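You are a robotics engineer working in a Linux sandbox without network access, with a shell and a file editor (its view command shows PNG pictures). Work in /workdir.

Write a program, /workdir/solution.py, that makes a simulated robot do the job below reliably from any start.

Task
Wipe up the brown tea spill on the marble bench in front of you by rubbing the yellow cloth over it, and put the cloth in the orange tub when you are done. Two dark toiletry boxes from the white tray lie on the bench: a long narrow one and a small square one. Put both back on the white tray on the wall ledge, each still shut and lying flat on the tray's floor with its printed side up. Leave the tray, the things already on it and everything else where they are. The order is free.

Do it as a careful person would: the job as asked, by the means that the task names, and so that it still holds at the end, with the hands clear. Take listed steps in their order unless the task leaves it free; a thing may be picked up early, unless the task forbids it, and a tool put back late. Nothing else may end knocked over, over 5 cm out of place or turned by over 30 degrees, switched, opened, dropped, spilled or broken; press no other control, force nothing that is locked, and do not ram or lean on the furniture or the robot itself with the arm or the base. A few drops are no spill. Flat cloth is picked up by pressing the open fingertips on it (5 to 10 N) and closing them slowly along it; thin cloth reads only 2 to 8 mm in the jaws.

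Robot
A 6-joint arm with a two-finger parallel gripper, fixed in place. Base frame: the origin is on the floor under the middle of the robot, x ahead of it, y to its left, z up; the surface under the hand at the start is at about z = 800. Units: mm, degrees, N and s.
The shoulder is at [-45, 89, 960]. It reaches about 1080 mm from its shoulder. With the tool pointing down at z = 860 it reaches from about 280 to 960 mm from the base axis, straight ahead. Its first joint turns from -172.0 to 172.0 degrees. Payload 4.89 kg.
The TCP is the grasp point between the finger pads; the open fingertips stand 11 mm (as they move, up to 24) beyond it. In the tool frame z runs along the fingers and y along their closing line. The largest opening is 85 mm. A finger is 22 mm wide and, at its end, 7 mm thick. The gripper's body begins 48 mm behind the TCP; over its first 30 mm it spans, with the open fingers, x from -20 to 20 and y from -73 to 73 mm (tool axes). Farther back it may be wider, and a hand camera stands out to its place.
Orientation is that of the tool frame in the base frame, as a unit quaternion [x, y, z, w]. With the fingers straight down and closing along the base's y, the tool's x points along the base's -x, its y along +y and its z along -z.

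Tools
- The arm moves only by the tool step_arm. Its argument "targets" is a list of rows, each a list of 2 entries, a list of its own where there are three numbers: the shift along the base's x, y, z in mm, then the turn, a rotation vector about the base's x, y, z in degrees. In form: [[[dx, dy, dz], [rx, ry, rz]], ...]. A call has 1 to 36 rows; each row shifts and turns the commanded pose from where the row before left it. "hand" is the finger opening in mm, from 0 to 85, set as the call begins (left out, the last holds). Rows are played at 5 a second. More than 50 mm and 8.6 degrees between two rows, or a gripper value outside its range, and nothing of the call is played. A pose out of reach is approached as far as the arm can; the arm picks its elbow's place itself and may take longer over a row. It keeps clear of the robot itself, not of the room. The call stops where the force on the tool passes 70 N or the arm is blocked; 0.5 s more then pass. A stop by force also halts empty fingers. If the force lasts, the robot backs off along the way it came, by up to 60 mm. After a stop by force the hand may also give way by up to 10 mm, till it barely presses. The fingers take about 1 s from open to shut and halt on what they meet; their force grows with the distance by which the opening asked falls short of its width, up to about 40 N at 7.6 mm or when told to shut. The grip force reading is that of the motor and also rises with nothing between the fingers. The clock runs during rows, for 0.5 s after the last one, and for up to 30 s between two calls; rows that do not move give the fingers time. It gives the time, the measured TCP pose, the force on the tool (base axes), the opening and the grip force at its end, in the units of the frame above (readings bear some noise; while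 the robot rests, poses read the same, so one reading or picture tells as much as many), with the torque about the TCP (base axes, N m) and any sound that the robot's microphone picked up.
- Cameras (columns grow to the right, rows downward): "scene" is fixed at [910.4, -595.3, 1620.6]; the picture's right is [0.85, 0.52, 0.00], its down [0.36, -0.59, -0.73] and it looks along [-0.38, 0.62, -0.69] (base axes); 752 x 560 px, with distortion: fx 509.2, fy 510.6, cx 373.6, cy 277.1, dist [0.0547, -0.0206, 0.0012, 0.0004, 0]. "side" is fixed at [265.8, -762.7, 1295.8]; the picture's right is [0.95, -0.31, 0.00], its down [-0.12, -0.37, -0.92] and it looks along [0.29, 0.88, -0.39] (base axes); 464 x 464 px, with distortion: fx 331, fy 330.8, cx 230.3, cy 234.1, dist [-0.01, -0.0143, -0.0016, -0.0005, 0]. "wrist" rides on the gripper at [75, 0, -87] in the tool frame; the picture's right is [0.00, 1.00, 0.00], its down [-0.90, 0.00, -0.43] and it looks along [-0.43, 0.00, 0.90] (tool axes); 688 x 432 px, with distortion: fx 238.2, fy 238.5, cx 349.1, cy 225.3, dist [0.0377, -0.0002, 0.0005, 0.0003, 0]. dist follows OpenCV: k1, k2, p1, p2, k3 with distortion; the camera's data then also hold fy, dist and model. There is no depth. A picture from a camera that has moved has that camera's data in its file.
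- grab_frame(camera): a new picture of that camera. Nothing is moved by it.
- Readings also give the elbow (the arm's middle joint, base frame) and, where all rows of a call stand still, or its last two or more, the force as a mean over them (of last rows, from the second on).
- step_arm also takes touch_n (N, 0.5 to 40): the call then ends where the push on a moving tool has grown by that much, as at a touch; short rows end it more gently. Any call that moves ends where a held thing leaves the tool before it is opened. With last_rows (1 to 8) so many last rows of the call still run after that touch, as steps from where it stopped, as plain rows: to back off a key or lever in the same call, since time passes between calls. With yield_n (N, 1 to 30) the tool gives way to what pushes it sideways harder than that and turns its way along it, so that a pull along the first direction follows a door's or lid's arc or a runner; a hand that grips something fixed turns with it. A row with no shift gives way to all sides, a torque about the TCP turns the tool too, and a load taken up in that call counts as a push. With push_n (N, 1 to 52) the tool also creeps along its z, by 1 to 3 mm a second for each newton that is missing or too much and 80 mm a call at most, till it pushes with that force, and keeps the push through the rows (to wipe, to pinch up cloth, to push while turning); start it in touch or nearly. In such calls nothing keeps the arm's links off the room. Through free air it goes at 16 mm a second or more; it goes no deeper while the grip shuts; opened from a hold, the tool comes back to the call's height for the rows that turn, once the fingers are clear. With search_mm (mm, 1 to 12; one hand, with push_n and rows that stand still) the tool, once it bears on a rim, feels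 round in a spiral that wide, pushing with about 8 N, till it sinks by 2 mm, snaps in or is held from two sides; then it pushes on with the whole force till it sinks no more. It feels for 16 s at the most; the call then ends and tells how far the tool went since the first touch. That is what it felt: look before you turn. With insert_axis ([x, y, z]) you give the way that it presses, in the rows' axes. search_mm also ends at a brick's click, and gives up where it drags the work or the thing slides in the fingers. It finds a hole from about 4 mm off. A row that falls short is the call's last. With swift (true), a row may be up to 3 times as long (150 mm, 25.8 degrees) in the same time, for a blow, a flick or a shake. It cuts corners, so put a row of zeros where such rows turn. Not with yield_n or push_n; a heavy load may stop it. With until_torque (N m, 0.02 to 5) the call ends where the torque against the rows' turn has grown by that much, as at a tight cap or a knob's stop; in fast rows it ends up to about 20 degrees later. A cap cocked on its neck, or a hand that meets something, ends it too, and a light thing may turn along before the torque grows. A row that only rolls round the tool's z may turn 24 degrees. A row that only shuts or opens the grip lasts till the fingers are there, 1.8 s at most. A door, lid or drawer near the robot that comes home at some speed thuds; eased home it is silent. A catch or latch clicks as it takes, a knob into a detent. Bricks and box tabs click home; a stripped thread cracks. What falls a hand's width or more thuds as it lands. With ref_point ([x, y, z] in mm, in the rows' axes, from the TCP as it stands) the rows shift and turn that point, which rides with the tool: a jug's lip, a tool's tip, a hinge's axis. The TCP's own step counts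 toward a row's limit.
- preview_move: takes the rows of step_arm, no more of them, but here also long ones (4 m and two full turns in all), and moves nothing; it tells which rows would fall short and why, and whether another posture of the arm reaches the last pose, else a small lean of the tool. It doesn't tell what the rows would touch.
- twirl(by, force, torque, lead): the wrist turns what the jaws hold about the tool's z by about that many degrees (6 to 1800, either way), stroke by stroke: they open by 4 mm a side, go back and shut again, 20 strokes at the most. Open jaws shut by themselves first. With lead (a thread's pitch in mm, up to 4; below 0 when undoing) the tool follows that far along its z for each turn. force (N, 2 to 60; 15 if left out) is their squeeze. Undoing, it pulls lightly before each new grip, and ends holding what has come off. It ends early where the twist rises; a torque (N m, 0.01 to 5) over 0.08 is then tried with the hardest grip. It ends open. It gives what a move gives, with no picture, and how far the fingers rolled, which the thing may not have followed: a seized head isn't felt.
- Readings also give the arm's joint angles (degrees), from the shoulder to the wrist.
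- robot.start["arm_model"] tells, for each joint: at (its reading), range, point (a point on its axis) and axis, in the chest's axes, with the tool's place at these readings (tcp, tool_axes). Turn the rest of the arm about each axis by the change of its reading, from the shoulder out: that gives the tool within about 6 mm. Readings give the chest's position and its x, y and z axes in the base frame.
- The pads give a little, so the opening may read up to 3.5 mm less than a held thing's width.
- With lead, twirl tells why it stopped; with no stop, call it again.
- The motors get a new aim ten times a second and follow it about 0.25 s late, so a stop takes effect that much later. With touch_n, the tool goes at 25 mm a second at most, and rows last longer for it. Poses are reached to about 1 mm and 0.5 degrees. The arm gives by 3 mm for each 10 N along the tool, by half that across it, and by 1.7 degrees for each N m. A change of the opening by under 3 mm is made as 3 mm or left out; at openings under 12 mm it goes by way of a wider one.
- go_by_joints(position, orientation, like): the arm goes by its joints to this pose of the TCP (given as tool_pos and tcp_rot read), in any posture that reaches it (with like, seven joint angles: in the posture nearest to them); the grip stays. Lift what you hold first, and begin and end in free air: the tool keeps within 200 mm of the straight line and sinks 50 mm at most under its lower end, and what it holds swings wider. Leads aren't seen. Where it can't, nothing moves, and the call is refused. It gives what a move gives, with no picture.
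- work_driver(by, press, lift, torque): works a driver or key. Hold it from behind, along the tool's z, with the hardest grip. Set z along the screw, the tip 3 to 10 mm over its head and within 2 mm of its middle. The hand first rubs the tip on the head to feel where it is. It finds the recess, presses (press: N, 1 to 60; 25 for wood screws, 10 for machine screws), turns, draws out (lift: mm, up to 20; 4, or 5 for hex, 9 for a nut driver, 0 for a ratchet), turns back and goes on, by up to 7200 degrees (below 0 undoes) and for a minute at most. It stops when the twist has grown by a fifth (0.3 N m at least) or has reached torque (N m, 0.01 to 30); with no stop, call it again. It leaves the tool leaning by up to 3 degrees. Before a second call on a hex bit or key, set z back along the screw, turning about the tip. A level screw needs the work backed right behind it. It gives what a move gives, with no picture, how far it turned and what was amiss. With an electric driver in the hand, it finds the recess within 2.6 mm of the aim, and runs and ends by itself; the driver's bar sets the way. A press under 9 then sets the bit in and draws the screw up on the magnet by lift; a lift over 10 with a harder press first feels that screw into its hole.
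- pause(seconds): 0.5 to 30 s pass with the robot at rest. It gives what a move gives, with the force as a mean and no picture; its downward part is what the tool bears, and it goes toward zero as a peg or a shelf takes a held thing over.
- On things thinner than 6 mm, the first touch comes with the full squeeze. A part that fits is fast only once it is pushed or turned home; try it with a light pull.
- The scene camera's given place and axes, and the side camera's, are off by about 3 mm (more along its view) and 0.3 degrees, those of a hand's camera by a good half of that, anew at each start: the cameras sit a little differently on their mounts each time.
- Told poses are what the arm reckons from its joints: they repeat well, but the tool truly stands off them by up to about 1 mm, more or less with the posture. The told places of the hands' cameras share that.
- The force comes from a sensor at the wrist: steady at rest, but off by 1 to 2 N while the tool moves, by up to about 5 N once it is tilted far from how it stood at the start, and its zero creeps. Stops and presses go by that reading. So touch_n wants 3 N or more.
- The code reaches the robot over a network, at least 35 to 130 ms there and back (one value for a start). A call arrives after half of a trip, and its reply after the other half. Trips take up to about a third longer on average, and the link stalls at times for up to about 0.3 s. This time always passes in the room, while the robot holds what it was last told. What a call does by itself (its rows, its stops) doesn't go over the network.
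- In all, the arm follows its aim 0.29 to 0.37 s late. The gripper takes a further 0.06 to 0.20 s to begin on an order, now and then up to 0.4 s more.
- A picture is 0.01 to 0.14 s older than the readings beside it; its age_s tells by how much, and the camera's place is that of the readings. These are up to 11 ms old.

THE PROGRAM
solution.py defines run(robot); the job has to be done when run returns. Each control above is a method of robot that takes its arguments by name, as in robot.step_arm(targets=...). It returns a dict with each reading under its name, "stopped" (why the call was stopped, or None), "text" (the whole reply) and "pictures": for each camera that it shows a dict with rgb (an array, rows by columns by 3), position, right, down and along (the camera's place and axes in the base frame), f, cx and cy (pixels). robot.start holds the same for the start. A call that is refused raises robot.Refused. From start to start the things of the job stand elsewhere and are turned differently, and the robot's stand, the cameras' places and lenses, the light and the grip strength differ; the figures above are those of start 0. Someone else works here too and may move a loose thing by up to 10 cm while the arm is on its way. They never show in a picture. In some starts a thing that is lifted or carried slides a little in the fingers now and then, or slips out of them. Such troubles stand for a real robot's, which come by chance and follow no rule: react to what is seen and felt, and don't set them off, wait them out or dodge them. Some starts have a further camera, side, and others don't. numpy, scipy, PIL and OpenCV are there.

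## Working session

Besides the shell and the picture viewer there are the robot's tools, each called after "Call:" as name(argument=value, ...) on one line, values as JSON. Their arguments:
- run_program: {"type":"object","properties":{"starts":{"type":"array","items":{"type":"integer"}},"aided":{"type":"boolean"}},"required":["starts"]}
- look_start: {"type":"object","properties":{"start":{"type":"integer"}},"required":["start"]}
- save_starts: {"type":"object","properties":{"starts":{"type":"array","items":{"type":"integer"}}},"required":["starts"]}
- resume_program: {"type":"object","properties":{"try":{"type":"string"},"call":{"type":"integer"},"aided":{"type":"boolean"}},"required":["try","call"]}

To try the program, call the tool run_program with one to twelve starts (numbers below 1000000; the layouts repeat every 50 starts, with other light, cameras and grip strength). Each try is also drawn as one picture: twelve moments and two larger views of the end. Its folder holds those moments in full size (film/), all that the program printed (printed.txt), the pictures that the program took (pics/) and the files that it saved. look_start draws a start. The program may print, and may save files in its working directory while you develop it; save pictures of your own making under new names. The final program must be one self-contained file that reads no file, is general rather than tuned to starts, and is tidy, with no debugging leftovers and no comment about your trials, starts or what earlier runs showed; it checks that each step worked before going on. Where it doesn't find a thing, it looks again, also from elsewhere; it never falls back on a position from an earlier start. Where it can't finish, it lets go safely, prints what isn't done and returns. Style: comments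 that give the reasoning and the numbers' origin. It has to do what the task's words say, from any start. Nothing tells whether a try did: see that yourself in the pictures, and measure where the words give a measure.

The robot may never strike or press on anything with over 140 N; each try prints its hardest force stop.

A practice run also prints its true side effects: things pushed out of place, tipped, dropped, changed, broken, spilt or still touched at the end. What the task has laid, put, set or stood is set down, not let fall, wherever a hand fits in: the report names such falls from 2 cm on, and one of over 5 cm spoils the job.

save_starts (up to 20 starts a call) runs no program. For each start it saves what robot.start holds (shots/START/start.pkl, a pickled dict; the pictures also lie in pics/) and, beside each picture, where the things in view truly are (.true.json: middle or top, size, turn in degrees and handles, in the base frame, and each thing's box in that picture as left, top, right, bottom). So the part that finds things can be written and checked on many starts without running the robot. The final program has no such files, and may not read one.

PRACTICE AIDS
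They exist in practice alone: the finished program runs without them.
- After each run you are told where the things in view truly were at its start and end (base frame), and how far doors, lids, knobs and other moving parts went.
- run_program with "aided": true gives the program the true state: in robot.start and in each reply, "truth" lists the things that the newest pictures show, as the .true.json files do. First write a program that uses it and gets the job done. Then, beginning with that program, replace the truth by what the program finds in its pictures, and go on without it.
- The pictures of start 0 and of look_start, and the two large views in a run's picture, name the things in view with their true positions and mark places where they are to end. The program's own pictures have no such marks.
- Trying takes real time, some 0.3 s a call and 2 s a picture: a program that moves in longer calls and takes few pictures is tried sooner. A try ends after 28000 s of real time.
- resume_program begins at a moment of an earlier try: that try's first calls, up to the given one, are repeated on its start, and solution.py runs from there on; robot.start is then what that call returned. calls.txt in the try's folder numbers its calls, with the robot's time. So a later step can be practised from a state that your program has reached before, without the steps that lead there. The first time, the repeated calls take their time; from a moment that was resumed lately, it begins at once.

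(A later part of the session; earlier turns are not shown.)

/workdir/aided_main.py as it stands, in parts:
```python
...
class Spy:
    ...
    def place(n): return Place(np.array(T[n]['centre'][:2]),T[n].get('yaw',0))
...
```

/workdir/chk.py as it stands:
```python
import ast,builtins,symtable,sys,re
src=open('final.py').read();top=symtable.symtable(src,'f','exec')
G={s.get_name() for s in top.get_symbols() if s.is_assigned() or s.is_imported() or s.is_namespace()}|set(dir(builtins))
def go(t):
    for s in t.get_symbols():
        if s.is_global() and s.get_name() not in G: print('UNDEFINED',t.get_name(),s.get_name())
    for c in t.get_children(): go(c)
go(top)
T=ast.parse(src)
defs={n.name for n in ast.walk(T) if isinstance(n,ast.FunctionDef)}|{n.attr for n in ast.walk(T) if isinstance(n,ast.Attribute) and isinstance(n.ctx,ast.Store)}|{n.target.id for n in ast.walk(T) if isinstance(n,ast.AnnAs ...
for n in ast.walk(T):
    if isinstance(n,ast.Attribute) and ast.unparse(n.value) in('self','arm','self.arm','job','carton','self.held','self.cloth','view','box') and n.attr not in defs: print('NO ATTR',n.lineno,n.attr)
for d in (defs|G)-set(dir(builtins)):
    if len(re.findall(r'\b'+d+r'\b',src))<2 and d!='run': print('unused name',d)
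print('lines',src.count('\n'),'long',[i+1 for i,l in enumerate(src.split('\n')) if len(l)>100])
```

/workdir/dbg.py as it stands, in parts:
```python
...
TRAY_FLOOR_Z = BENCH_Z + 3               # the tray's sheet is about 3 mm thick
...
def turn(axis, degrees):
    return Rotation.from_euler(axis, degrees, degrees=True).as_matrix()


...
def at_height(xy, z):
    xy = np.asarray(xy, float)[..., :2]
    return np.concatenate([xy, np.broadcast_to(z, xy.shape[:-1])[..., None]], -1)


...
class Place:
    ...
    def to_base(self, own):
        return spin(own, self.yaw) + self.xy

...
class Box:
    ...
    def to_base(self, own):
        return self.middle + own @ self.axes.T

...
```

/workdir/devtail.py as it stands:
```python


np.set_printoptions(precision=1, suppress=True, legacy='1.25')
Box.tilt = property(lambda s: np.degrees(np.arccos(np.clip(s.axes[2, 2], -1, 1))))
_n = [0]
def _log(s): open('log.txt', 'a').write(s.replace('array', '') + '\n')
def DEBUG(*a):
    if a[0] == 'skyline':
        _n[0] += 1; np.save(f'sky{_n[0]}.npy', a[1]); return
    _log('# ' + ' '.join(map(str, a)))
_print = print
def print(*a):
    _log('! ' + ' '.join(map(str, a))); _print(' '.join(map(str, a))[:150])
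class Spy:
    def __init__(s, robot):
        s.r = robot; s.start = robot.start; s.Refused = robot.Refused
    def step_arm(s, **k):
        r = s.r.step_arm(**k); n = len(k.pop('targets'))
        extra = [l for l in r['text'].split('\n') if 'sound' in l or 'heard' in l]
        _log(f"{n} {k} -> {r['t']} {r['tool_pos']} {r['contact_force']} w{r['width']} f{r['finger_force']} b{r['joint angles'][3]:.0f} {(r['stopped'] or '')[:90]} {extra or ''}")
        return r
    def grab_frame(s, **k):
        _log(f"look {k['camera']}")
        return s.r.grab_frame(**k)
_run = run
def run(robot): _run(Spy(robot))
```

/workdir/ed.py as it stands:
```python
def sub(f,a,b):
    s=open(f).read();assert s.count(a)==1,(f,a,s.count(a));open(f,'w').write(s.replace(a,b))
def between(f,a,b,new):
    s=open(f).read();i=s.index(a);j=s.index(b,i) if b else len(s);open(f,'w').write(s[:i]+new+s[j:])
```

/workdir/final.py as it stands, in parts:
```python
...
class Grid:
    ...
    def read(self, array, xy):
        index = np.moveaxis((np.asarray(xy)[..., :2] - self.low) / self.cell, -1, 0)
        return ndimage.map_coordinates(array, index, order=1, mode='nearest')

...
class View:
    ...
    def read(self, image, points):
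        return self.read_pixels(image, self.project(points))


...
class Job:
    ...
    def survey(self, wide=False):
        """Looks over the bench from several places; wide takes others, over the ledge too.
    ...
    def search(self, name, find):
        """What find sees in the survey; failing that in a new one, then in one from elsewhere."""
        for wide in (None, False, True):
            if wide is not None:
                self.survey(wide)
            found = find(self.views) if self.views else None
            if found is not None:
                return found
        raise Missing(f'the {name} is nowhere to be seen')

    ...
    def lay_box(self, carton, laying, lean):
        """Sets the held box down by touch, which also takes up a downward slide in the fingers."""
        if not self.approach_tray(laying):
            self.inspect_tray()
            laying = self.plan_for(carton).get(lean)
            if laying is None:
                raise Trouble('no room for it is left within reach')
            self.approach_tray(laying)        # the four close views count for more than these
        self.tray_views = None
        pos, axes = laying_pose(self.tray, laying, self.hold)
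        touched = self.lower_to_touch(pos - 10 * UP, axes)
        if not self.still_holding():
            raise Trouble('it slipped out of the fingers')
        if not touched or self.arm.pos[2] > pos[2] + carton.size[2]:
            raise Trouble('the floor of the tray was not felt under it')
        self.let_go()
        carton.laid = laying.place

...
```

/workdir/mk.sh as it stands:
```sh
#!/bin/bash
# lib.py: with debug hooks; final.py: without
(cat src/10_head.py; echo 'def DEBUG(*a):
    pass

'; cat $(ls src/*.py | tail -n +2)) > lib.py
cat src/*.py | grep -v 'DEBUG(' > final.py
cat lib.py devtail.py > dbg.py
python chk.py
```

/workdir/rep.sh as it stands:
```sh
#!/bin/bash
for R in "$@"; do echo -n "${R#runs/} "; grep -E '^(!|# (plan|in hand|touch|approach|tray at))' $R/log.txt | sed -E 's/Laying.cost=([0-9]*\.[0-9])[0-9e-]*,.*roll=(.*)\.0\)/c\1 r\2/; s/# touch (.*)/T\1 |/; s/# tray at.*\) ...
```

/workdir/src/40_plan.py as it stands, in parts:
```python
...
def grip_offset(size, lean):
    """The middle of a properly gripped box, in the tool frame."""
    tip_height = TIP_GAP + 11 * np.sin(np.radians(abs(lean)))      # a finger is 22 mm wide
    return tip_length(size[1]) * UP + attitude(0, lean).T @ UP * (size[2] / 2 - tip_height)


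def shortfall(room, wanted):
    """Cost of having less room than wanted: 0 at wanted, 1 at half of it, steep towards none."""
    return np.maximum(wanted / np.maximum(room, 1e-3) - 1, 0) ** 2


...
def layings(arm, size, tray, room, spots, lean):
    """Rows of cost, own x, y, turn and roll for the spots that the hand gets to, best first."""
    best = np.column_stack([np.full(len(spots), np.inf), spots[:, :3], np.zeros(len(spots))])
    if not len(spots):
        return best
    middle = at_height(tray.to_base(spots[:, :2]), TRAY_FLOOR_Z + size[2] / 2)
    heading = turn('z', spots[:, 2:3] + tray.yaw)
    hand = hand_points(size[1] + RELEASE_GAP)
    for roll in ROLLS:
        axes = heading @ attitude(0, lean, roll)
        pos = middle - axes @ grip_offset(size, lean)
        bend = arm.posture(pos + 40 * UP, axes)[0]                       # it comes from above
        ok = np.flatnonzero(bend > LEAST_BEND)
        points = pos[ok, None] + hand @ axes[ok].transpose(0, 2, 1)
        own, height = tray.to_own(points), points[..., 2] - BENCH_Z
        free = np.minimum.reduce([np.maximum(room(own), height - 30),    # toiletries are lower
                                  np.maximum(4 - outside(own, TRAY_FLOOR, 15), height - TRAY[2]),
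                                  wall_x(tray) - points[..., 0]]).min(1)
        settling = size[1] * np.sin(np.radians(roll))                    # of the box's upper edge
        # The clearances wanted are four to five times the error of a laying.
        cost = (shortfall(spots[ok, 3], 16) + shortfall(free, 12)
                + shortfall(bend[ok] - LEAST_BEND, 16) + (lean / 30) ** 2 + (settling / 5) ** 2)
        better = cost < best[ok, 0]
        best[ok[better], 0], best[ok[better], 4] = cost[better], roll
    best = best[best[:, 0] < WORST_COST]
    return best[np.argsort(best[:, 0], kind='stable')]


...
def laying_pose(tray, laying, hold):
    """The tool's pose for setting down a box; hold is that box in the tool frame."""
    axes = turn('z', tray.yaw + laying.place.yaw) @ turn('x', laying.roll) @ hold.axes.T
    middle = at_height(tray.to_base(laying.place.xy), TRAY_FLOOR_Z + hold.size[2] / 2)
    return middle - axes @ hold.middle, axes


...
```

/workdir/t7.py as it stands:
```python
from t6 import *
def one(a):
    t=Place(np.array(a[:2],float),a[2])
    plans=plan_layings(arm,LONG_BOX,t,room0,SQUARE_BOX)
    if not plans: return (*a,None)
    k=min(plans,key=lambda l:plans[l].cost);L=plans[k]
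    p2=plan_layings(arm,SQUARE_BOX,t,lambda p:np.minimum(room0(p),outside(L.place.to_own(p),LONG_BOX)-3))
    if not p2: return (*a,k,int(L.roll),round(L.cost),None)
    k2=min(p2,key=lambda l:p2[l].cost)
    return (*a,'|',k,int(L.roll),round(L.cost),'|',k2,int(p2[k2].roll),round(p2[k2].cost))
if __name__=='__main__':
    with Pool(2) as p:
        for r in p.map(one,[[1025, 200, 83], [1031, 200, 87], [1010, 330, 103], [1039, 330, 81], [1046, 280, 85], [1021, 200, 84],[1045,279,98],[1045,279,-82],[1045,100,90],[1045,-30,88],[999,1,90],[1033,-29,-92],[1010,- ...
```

```bash
cd /workdir && cp final.py solution.py; ./rep.sh runs/023_*; grep -h '# lies' runs/023*/log.txt
```

```text
023_start115 t0.88 (2, 0, 0) c22.3 r-28 [[.83, .83], [.6, .64]] T9.2 | t0.9 (3, 0, 0) c14.1 r21 [[.75, .75], [.87, .87]] T12.7 | t0.91 ! All done. 
023_start130 t0.93 (2, 0, 0) c22.3 r-28 [[.89, .89], [.66, .69]] T6.4 | t0.93 (3, 0, 0) c14.1 r21 [[.9, .9], [.91, .91]] T9.3 | t0.93 ! All done. 
023_start185 t0.86 (2, 10, 0) c8.1 r-21 [[.93, .93], [.84, .84]] T4.6 | t0.89 (0, 30, 0) c2.7 r0 [[.81, .81], [.67, .67]] T-.1 | t0.89 ! All done. 
# lies long box [1043.7  -33.6  812.2] [ 6.1 -2.5 -0.8] 10 [1. 1.] 18 2
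# lies square box [1016.4   44.3  810.2] [ 4.3  3.4 -0.8] 2 [1. 1.] 23 0
# lies long box [1043.5  -33.6  812.7] [ 5.9 -2.  -0.3] 10 [1. 1.] 19 3
# lies long box [1026.7   18.4  811.6] [ 5.   0.  -1.4] 21 [1. 1.] 18 4
# lies square box [981.   81.1 809.2] [ 3.6  2.4 -1.8] 1 [1. 1.] 26 -1
# lies long box [1026.7   18.4  811.4] [ 5.  -0.5 -1.6] 20 [1. 1.] 18 3
# lies long box [1005.5  295.3  813. ] [ 3.7 -0.7 -0. ] 17 [1. 1.] 23 4
# lies square box [1059.6  191.9  813.8] [-0.3 -3.2  2.8] 4 [1. 1.] 25 5
# lies long box [1005.9  295.2  812.6] [ 3.7 -1.3 -0.4] 17 [0.9 1. ] 23 4
```

```bash
cd /workdir && python - <<'E'
from ed import *
f='src/40_plan.py'
sub(f,'''def shortfall(room, wanted):''','''def settling_shift(size, roll):
    """Where a rolled box's middle goes, seen from above, as it settles about its lower edge."""
    edge = np.array([0, -np.sign(roll) * size[1], -size[2]]) / 2
    return at_height(turn('x', roll) @ edge - edge, 0)


def shortfall(room, wanted):''')
sub(f,'''        pos = middle - axes @ grip_offset(size, lean)
        bend''','''        pos = middle - heading @ settling_shift(size, roll) - axes @ grip_offset(size, lean)
        bend''')
sub(f,'''        settling = size[1] * np.sin(np.radians(roll))                    # of the box's upper edge
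''','''        edge_up = size[1] * np.sin(np.radians(roll))                     # when it is let go
''')
sub(f,'(settling / 5)','(edge_up / 5)')
sub(f,'''    axes = turn('z', tray.yaw + laying.place.yaw) @ turn('x', laying.roll) @ hold.axes.T
    middle = at_height(tray.to_base(laying.place.xy), TRAY_FLOOR_Z + hold.size[2] / 2)
    return middle - axes @ hold.middle, axes
''','''    heading = turn('z', tray.yaw + laying.place.yaw)
    axes = heading @ turn('x', laying.roll) @ hold.axes.T
    middle = at_height(tray.to_base(laying.place.xy), TRAY_FLOOR_Z + hold.size[2] / 2)
    return middle - heading @ settling_shift(hold.size, laying.roll) - axes @ hold.middle, axes
''')
E
./mk.sh; python t7.py; cp dbg.py solution.py
```

```text
lines 1434 long []
1025 200 83 | 20 -21 9 | 20 0 1
1031 200 87 | 10 -28 11 | 20 0 1
1010 330 103 | 20 -28 13 | 20 0 1
1039 330 81 None
1046 280 85 None
1021 200 84 | 20 -21 9 | 20 0 1
1045 279 98 | 20 -28 40 | 30 0 1
1045 279 -82 | 30 -14 8 | 30 0 3
1045 100 90 | 0 -28 10 | 20 0 1
1045 -30 88 | 0 -28 9 | 20 0 0
999 1 90 | 10 -14 3 | 10 0 0
1033 -29 -92 | 30 -7 3 | 30 0 1
1010 -40 71 | 30 -14 5 | 20 0 0
```

Call:
run_program(starts=[235,172,180])

```text
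start 235: the program ran to its end; ended at 235 s after 120 calls; force stops 0; side effects: none; picture: runs/024_start235/film.png
truly, at the start (base frame, mm): microfibre cloth middle [375.0, 502.0, 811.0], its own corners [[290.0, 531.0, 803.0], [297.0, 514.0, 806.0], [284.0, 503.0, 804.0], [292.0, 528.0, 821.0]], 30% lying open; cleaning tub middle [694.0, 541.0, 841.0], turned -47.0 degrees; soap box middle [570.0, -60.0, 808.0], turned -90.0 degrees; amenity tray middle [1045.0, 279.0, 808.0], turned -82.0 degrees; dental kit box middle [430.0, -100.0, 810.0], turned -90.0 degrees; toilet cloth middle [573.0, 359.0, 812.0], its own corners [[526.0, 416.0, 803.0], [521.0, 407.0, 808.0], [505.0, 399.0, 810.0], [524.0, 416.0, 820.0]], 28% lying open; spray trigger middle [633.0, 687.0, 998.0], turned to -0.0 degrees (shut 0.0, open 20.0); spray cleaner middle [634.0, 655.0, 927.0], turned 90.0 degrees; basin plug middle [590.0, 265.0, 813.0], turned -90.0 degrees; nail brush middle [595.0, 180.0, 817.0], turned -96.0 degrees; sponge middle [680.0, 195.0, 816.0]
truly, at the end (base frame, mm): microfibre cloth middle [738.0, 493.0, 825.0], its own corners [[688.0, 499.0, 808.0], [669.0, 510.0, 816.0], [655.0, 497.0, 815.0], [668.0, 520.0, 833.0]], 25% lying open; cleaning tub middle [694.0, 541.0, 841.0], turned -47.0 degrees; soap box middle [1062.0, 195.0, 811.0], turned -83.0 degrees; amenity tray middle [1045.0, 279.0, 808.0], turned -82.0 degrees; dental kit box middle [1013.0, 299.0, 813.0], turned 83.0 degrees; sponge middle [680.0, 195.0, 816.0]; dental kit box flap middle [1002.0, 203.0, 813.0], turned to 0.0 degrees (shut 0.0, open 88.0); soap box flap middle [1059.0, 221.0, 811.0], turned to 0.0 degrees (shut 0.0, open 88.0); nail brush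 middle [595.0, 180.0, 817.0], turned -96.0 degrees; light switch middle [1123.0, 203.0, 1315.0], turned to 9.0 degrees (shut -9.0, open 9.0); fan switch middle [1123.0, 175.0, 1313.0], turned to -9.0 degrees (shut -9.0, open 9.0); glass cloth middle [645.0, 53.0, 811.0], its own corners [[584.0, 114.0, 803.0], [580.0, 103.0, 808.0], [566.0, 94.0, 811.0], [587.0, 115.0, 818.0]], 28% lying open; basin plug middle [590.0, 265.0, 813.0], turned -90.0 degrees; shower cap box middle [1092.0, 306.0, 811.0], turned -87.0 degrees; shower cap box flap middle [1091.0, 333.0, 811.0], turned to 0.0 degrees (shut 0.0, open 88.0); shampoo miniature middle [1073.0, 399.0, 814.0], turned -82.0 degrees
truly, parts that move: spray trigger turns from 0 (shut) to 20 (open) degrees: -0 at the start, -0 to -0 on the way, -0 at the end; dental kit box flap turns from 0 (shut) to 88 (open) degrees: 0 at the start, 0 to 0 on the way, 0 at the end; soap box flap turns from 0 (shut) to 88 (open) degrees: 0 at the start, -0.1 to 0 on the way, 0 at the end; basin tap lever turns from 0 (shut) to 25 (open) degrees: -0 at the start, -0 to -0 on the way, -0 at the end; tap collar turns from -45 (shut) to 45 (open) degrees: -0 at the start, -0 to -0 on the way, -0 at the end; shower cap box flap turns from 0 (shut) to 88 (open) degrees: 0 at the start, 0 to 0 on the way, 0 at the end; light switch turns from -9 (shut) to 9 (open) degrees: 9 at the start, 9 to 9 on the way, 9 at the end; fan switch turns from -9 (shut) to 9 (open) degrees: -9 at the start, -9 to -9 on the way, -9 at the end
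All done.

start 172: the program ran to its end; ended at 241 s after 120 calls; force stops 0; side effects: none; picture: runs/024_start172/film.png
truly, at the start (base frame, mm): microfibre cloth middle [375.0, 502.0, 811.0], its own corners [[290.0, 531.0, 803.0], [297.0, 514.0, 806.0], [284.0, 503.0, 804.0], [292.0, 528.0, 821.0]], 30% lying open; cleaning tub middle [694.0, 541.0, 841.0], turned -47.0 degrees; soap box middle [570.0, -60.0, 808.0], turned -90.0 degrees; amenity tray middle [985.0, 152.0, 808.0], turned -15.0 degrees; dental kit box middle [430.0, -100.0, 810.0], turned -90.0 degrees; tumbler middle [595.0, -180.0, 846.0], turned -90.0 degrees; measuring jug middle [626.0, -280.0, 873.0], turned 180.0 degrees; lid middle [685.0, -170.0, 849.0], turned -90.0 degrees; lid middle [690.0, -130.0, 849.0], turned -90.0 degrees; soap wrapper middle [634.0, -119.0, 807.0], its own corners [[605.0, -94.0, 800.0], [604.0, -143.0, 800.0], [664.0, -144.0, 800.0], [665.0, -96.0, 800.0]], 70% lying open; lotion miniature middle [685.0, -170.0, 827.0], turned -90.0 degrees; bath gel miniature middle [690.0, -130.0, 827.0], turned -90.0 degrees
truly, at the end (base frame, mm): microfibre cloth middle [726.0, 489.0, 829.0], its own corners [[714.0, 462.0, 808.0], [666.0, 500.0, 807.0], [651.0, 485.0, 808.0], [658.0, 509.0, 816.0]], 22% lying open; cleaning tub middle [694.0, 541.0, 841.0], turned -47.0 degrees; soap box middle [1042.0, 165.0, 811.0], turned -97.0 degrees; amenity tray middle [985.0, 152.0, 808.0], turned -15.0 degrees; dental kit box middle [970.0, 116.0, 813.0], turned -15.0 degrees; dental kit box flap middle [877.0, 141.0, 813.0], turned to 0.0 degrees (shut 0.0, open 88.0); shampoo miniature middle [885.0, 225.0, 814.0], turned -16.0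 degrees; lid middle [891.0, 247.0, 813.0], turned -16.0 degrees; shower cap box flap middle [953.0, 215.0, 811.0], turned to 0.0 degrees (shut 0.0, open 88.0); shower cap box middle [979.0, 206.0, 811.0], turned -20.0 degrees; sponge middle [680.0, 195.0, 816.0]; glass cloth middle [645.0, 53.0, 811.0], its own corners [[584.0, 114.0, 803.0], [580.0, 103.0, 808.0], [566.0, 94.0, 811.0], [587.0, 115.0, 818.0]], 28% lying open; fan switch middle [1123.0, 175.0, 1313.0], turned to -9.0 degrees (shut -9.0, open 9.0); light switch middle [1123.0, 203.0, 1315.0], turned to 9.0 degrees (shut -9.0, open 9.0); nail brush middle [595.0, 180.0, 817.0], turned -96.0 degrees; basin plug middle [590.0, 265.0, 813.0], turned -90.0 degrees
truly, parts that move: dental kit box flap turns from 0 (shut) to 88 (open) degrees: 0 at the start, 0 to 0 on the way, 0 at the end; soap box flap turns from 0 (shut) to 88 (open) degrees: 0 at the start, -0.1 to 0 on the way, 0 at the end; spray trigger turns from 0 (shut) to 20 (open) degrees: -0 at the start, -0 to -0 on the way, -0 at the end; basin tap lever turns from 0 (shut) to 25 (open) degrees: -0 at the start, -0 to -0 on the way, -0 at the end; tap collar turns from -45 (shut) to 45 (open) degrees: -0 at the start, -0 to -0 on the way, -0 at the end; shower cap box flap turns from 0 (shut) to 88 (open) degrees: 0 at the start, 0 to 0 on the way, 0 at the end; fan switch turns from -9 (shut) to 9 (open) degrees: -9 at the start, -9 to -9 on the way, -9 at the end; light switch turns from -9 (shut) to 9 (open) degrees: 9 at the start, 9 to 9 on the way, 9 at the end
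All done.

start 180: the program ran to its end; ended at 242 s after 121 calls; force stops 0; side effects: none; picture: runs/024_start180/film.png
truly, at the start (base frame, mm): microfibre cloth middle [375.0, 402.0, 811.0], its own corners [[290.0, 431.0, 803.0], [297.0, 414.0, 806.0], [284.0, 403.0, 804.0], [292.0, 428.0, 821.0]], 30% lying open; cleaning tub middle [694.0, 441.0, 841.0], turned -47.0 degrees; soap box middle [570.0, -160.0, 808.0], turned -90.0 degrees; amenity tray middle [999.0, 1.0, 808.0], turned 90.0 degrees; dental kit box middle [430.0, -200.0, 810.0], turned -90.0 degrees; spray trigger middle [633.0, 587.0, 998.0], turned to -0.0 degrees (shut 0.0, open 20.0); spray cleaner middle [634.0, 555.0, 927.0], turned 90.0 degrees; toilet cloth middle [573.0, 259.0, 812.0], its own corners [[526.0, 316.0, 803.0], [521.0, 307.0, 808.0], [505.0, 299.0, 810.0], [524.0, 316.0, 820.0]], 28% lying open
truly, at the end (base frame, mm): microfibre cloth middle [728.0, 400.0, 826.0], its own corners [[687.0, 398.0, 808.0], [659.0, 413.0, 815.0], [646.0, 401.0, 816.0], [657.0, 427.0, 832.0]], 25% lying open; cleaning tub middle [694.0, 441.0, 841.0], turned -47.0 degrees; soap box middle [965.0, 67.0, 811.0], turned 1.0 degrees; amenity tray middle [999.0, 1.0, 808.0], turned 90.0 degrees; dental kit box middle [1020.0, 20.0, 813.0], turned 75.0 degrees; shower cap box middle [949.0, -20.0, 811.0], turned 85.0 degrees; shower cap box flap middle [946.0, -47.0, 811.0], turned to 0.0 degrees (shut 0.0, open 88.0); soap box flap middle [938.0, 67.0, 811.0], turned to 0.0 degrees (shut 0.0, open 88.0); lid middle [933.0, -115.0, 813.0], turned 90.0 degrees; shampoo miniature middle [955.0, -115.0, 813.0], turned 90.0 degrees; dental kit box flap middle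 [996.0, -73.0, 813.0], turned to 0.0 degrees (shut 0.0, open 88.0); sponge middle [680.0, 95.0, 816.0]; glass cloth middle [645.0, -47.0, 811.0], its own corners [[584.0, 14.0, 803.0], [580.0, 3.0, 808.0], [566.0, -6.0, 811.0], [587.0, 15.0, 818.0]], 28% lying open; lid middle [690.0, -230.0, 849.0], turned -90.0 degrees; bath gel miniature middle [690.0, -230.0, 827.0], turned -90.0 degrees; nail brush middle [595.0, 80.0, 817.0], turned -96.0 degrees
truly, parts that move: spray trigger turns from 0 (shut) to 20 (open) degrees: -0 at the start, -0 to -0 on the way, -0 at the end; dental kit box flap turns from 0 (shut) to 88 (open) degrees: 0 at the start, 0 to 0 on the way, 0 at the end; soap box flap turns from 0 (shut) to 88 (open) degrees: 0 at the start, 0 to 0 on the way, 0 at the end; basin tap lever turns from 0 (shut) to 25 (open) degrees: -0 at the start, -0 to -0 on the way, -0 at the end; tap collar turns from -45 (shut) to 45 (open) degrees: -0 at the start, -0 to -0 on the way, -0 at the end; shower cap box flap turns from 0 (shut) to 88 (open) degrees: 0 at the start, 0 to 0 on the way, 0 at the end; hose stop cock turns from 0 (shut) to 90 (open) degrees: 0 at the start, 0 to 0 on the way, 0 at the end
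All done.
```

```bash
cd /workdir && cp final.py solution.py; ./rep.sh runs/024_*; grep -h '# lies' runs/024*/log.txt
```

```text
024_start172 t0.89 (2, 10, 0) c1.1 r0 [[.97, .97], [.93, .93]] T2.3 | t0.89 (0, 30, 0) c1.2 r0 [[.96, .95], [.83, .8]] T12.0 | t0.89 ! All done. 
024_start180 t0.92 (2, 10, 0) c3.0 r-14 [[.81, .81], [.81, .81]] T3.2 | t0.92 (3, 10, 0) c0.1 r0 [[.94, .94], [.93, .93]] T0.4 | t0.92 ! All done. 
024_start235 t0.87 (2, 30, 0) c7.6 r-14 [[.84, .84], [.89, .89]] T2.7 | t0.88 (0, 30, 0) c2.3 r0 [[.68, .68], [.46, .46]] T-.1 | t0.89 ! All done. 
# lies long box [971.7 116.9 810.7] [ 3.  -0.2 -2.3] 9 [1.  0.9] 33 0
# lies square box [1044.1  167.2  810.3] [-1.4  0.5 -0.7] 3 [1. 1.] 31 1
# lies long box [971.9 117.1 811.5] [ 2.4 -0.1 -1.5] 9 [1.  0.9] 32 1
# lies long box [1019.    20.5  811.1] [-1.6  0.8 -1.9] 14 [1. 1.] 26 2
# lies square box [963.7  67.9 809.6] [-0.6  0.4 -1.4] 3 [1. 1.] 30 1
# lies long box [1019.    20.4  811.2] [-1.5  0.7 -1.8] 14 [1. 1.] 26 2
# lies long box [1013.6  298.2  811.7] [-0.6 -0.3 -1.3] 23 [0.9 1. ] 19 5
# lies square box [1062.1  194.3  812.7] [ 1.5 -1.6  1.7] 2 [1. 1.] 30 3
# lies long box [1014.5  298.2  811.7] [ 0.2 -0.4 -1.3] 24 [0.9 1. ] 20 5
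```

```bash
cd /workdir && ./mk.sh && cp final.py solution.py && python -c "import ast;ast.parse(open('solution.py').read())" && grep -n -i -E 'DEBUG|open\(|np\.(save|load)|imwrite|imread|truth|trial|start [0-9]|earlier run' solution.py; grep -h '# touch' runs/022_*/log.txt | awk '{printf "%s ",$3}'; echo; sed -n '/def calibrate_camera/,/^def room_on_tray/p;/def stow_cloth/,/# ---- the tray/p' solution.py
```

```text
lines 1434 long []
0.2 -0.2 0.7 0.0 3.4 0.3 0.4 11.2 5.7 6.0 2.7 0.5 1.5 0.2 7.8 4.4 -0.3 -0.1 2.6 -0.3 2.5 7.7 3.2 -0.4 
def calibrate_camera(views, tray):
    """How far the hand camera sits off its told place, along its own axes, and the tray's place.

    That error turns with the hand, so only the right one makes views from several sides
    agree on where the tray's rim is. It is given as about 2 mm, so the fit is drawn gently
    towards none, and a result of six times that is not believed.
    """
    def misfit(change):
        # A turn of .3 degrees shifts the corners by about 1 mm.
        pose = np.array([[*tray.xy, tray.yaw]]) + change[:3] * (1, 1, .3)
        return (change[3:] ** 2).sum() / 3000 - rim_score(views, pose, change[3:])[0]

    def settle(change, spread):
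        return optimize.minimize(misfit, change, method='Nelder-Mead', options={
            'initial_simplex': change + spread * np.eye(7, 6), 'xatol': .1, 'maxfev': 300}).x

    # It may settle where only some views agree, so it sets out from errors to every side.
    starts = 5 * np.vstack([np.zeros(6), np.eye(6)[3:], -np.eye(6)[3:]])
    change = min((settle(start, 3) for start in starts), key=misfit)
    change = settle(settle(change, -2), 1)
    change *= np.linalg.norm(change[3:]) < 12
    return change[3:], Place(tray.xy + change[:2], tray.yaw + .3 * change[2])


def room_on_tray(views, tray, lifted=None):
    def stow_cloth(self):
        """Lays the cloth on the floor of the tub, unless it has already slipped in there."""
        arm = self.arm
        self.tub, self.bottle = self.search('tub', find_tub)
        if not self.held:
            if self.cloth.last_seen is not None and self.cloth_in_tub():
                return
            self.take_cloth()
        if outside(self.tub.to_own(arm.pos), TUB) > 150:       # the wet cloth is kept off things
            stop = bare_way(self.room, arm.pos[:2], self.tub.xy)
            self.travel(arm.reachable(at_height(stop, self.safe_height(stop)), arm.axes), arm.axes)
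        for again in (False, True, True):
            # The half away from the bottle; 55 mm leaves the spread cloth inside the tub's floor.
            end = 0 if self.bottle is None else -np.sign(self.tub.to_own(self.bottle)[0])
            spot = Place(self.tub.to_base([55 * end, 0]), self.tub.yaw)
            axes = arm.facing(spot)
            over = at_height(spot.xy, BENCH_Z + TUB[2] + CLOTH_HANG + 40)
            self.travel(arm.reachable(over, axes), axes)
            close = [self.look(), self.look('scene')]
            found = find_tub(close)
            if found and np.linalg.norm(found[0].xy - self.tub.xy) < 30:   # the room to spare
                break
            self.survey(wide=again)
            self.views += close
            self.tub, self.bottle = self.search('tub', find_tub)
        else:
            raise Trouble('the tub is not where it was last seen')
        arm.go(at_height(spot.xy, BENCH_Z + TUB[2] + 35), axes, step=25)
        arm.move(at_height(spot.xy, BENCH_Z + 32), axes, touch_n=3)        # tips at its floor
        if arm.pos[2] > BENCH_Z + TUB[2]:
            raise Trouble('something is in the way in the tub')
        self.let_go()
        if not self.cloth_in_tub():
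            raise Trouble('the cloth does not lie inside the tub')

    # ---- the tray and the boxes
```

```bash
cd /workdir && python - <<'E'
from ed import *
f='src/50_job.py'
sub(f,'for again in (False, True, True):','for wide in (False, True, True):')
sub(f,'self.survey(wide=again)','self.survey(wide)')
sub(f,'''        if not touched or self.arm.pos[2] > pos[2] + carton.size[2]:
''','''        # It cannot have slid by more than its height; rolled, its lower edge touches sooner.
        early = carton.size[2] + carton.size[1] / 2 * np.sin(np.radians(abs(laying.roll)))
        if not touched or self.arm.pos[2] > pos[2] + early:
''')
E
./mk.sh && cp final.py solution.py && md5sum solution.py
```

```text
lines 1436 long []
b1770b8d0215fddab70fcd2c54c9b446  solution.py
```

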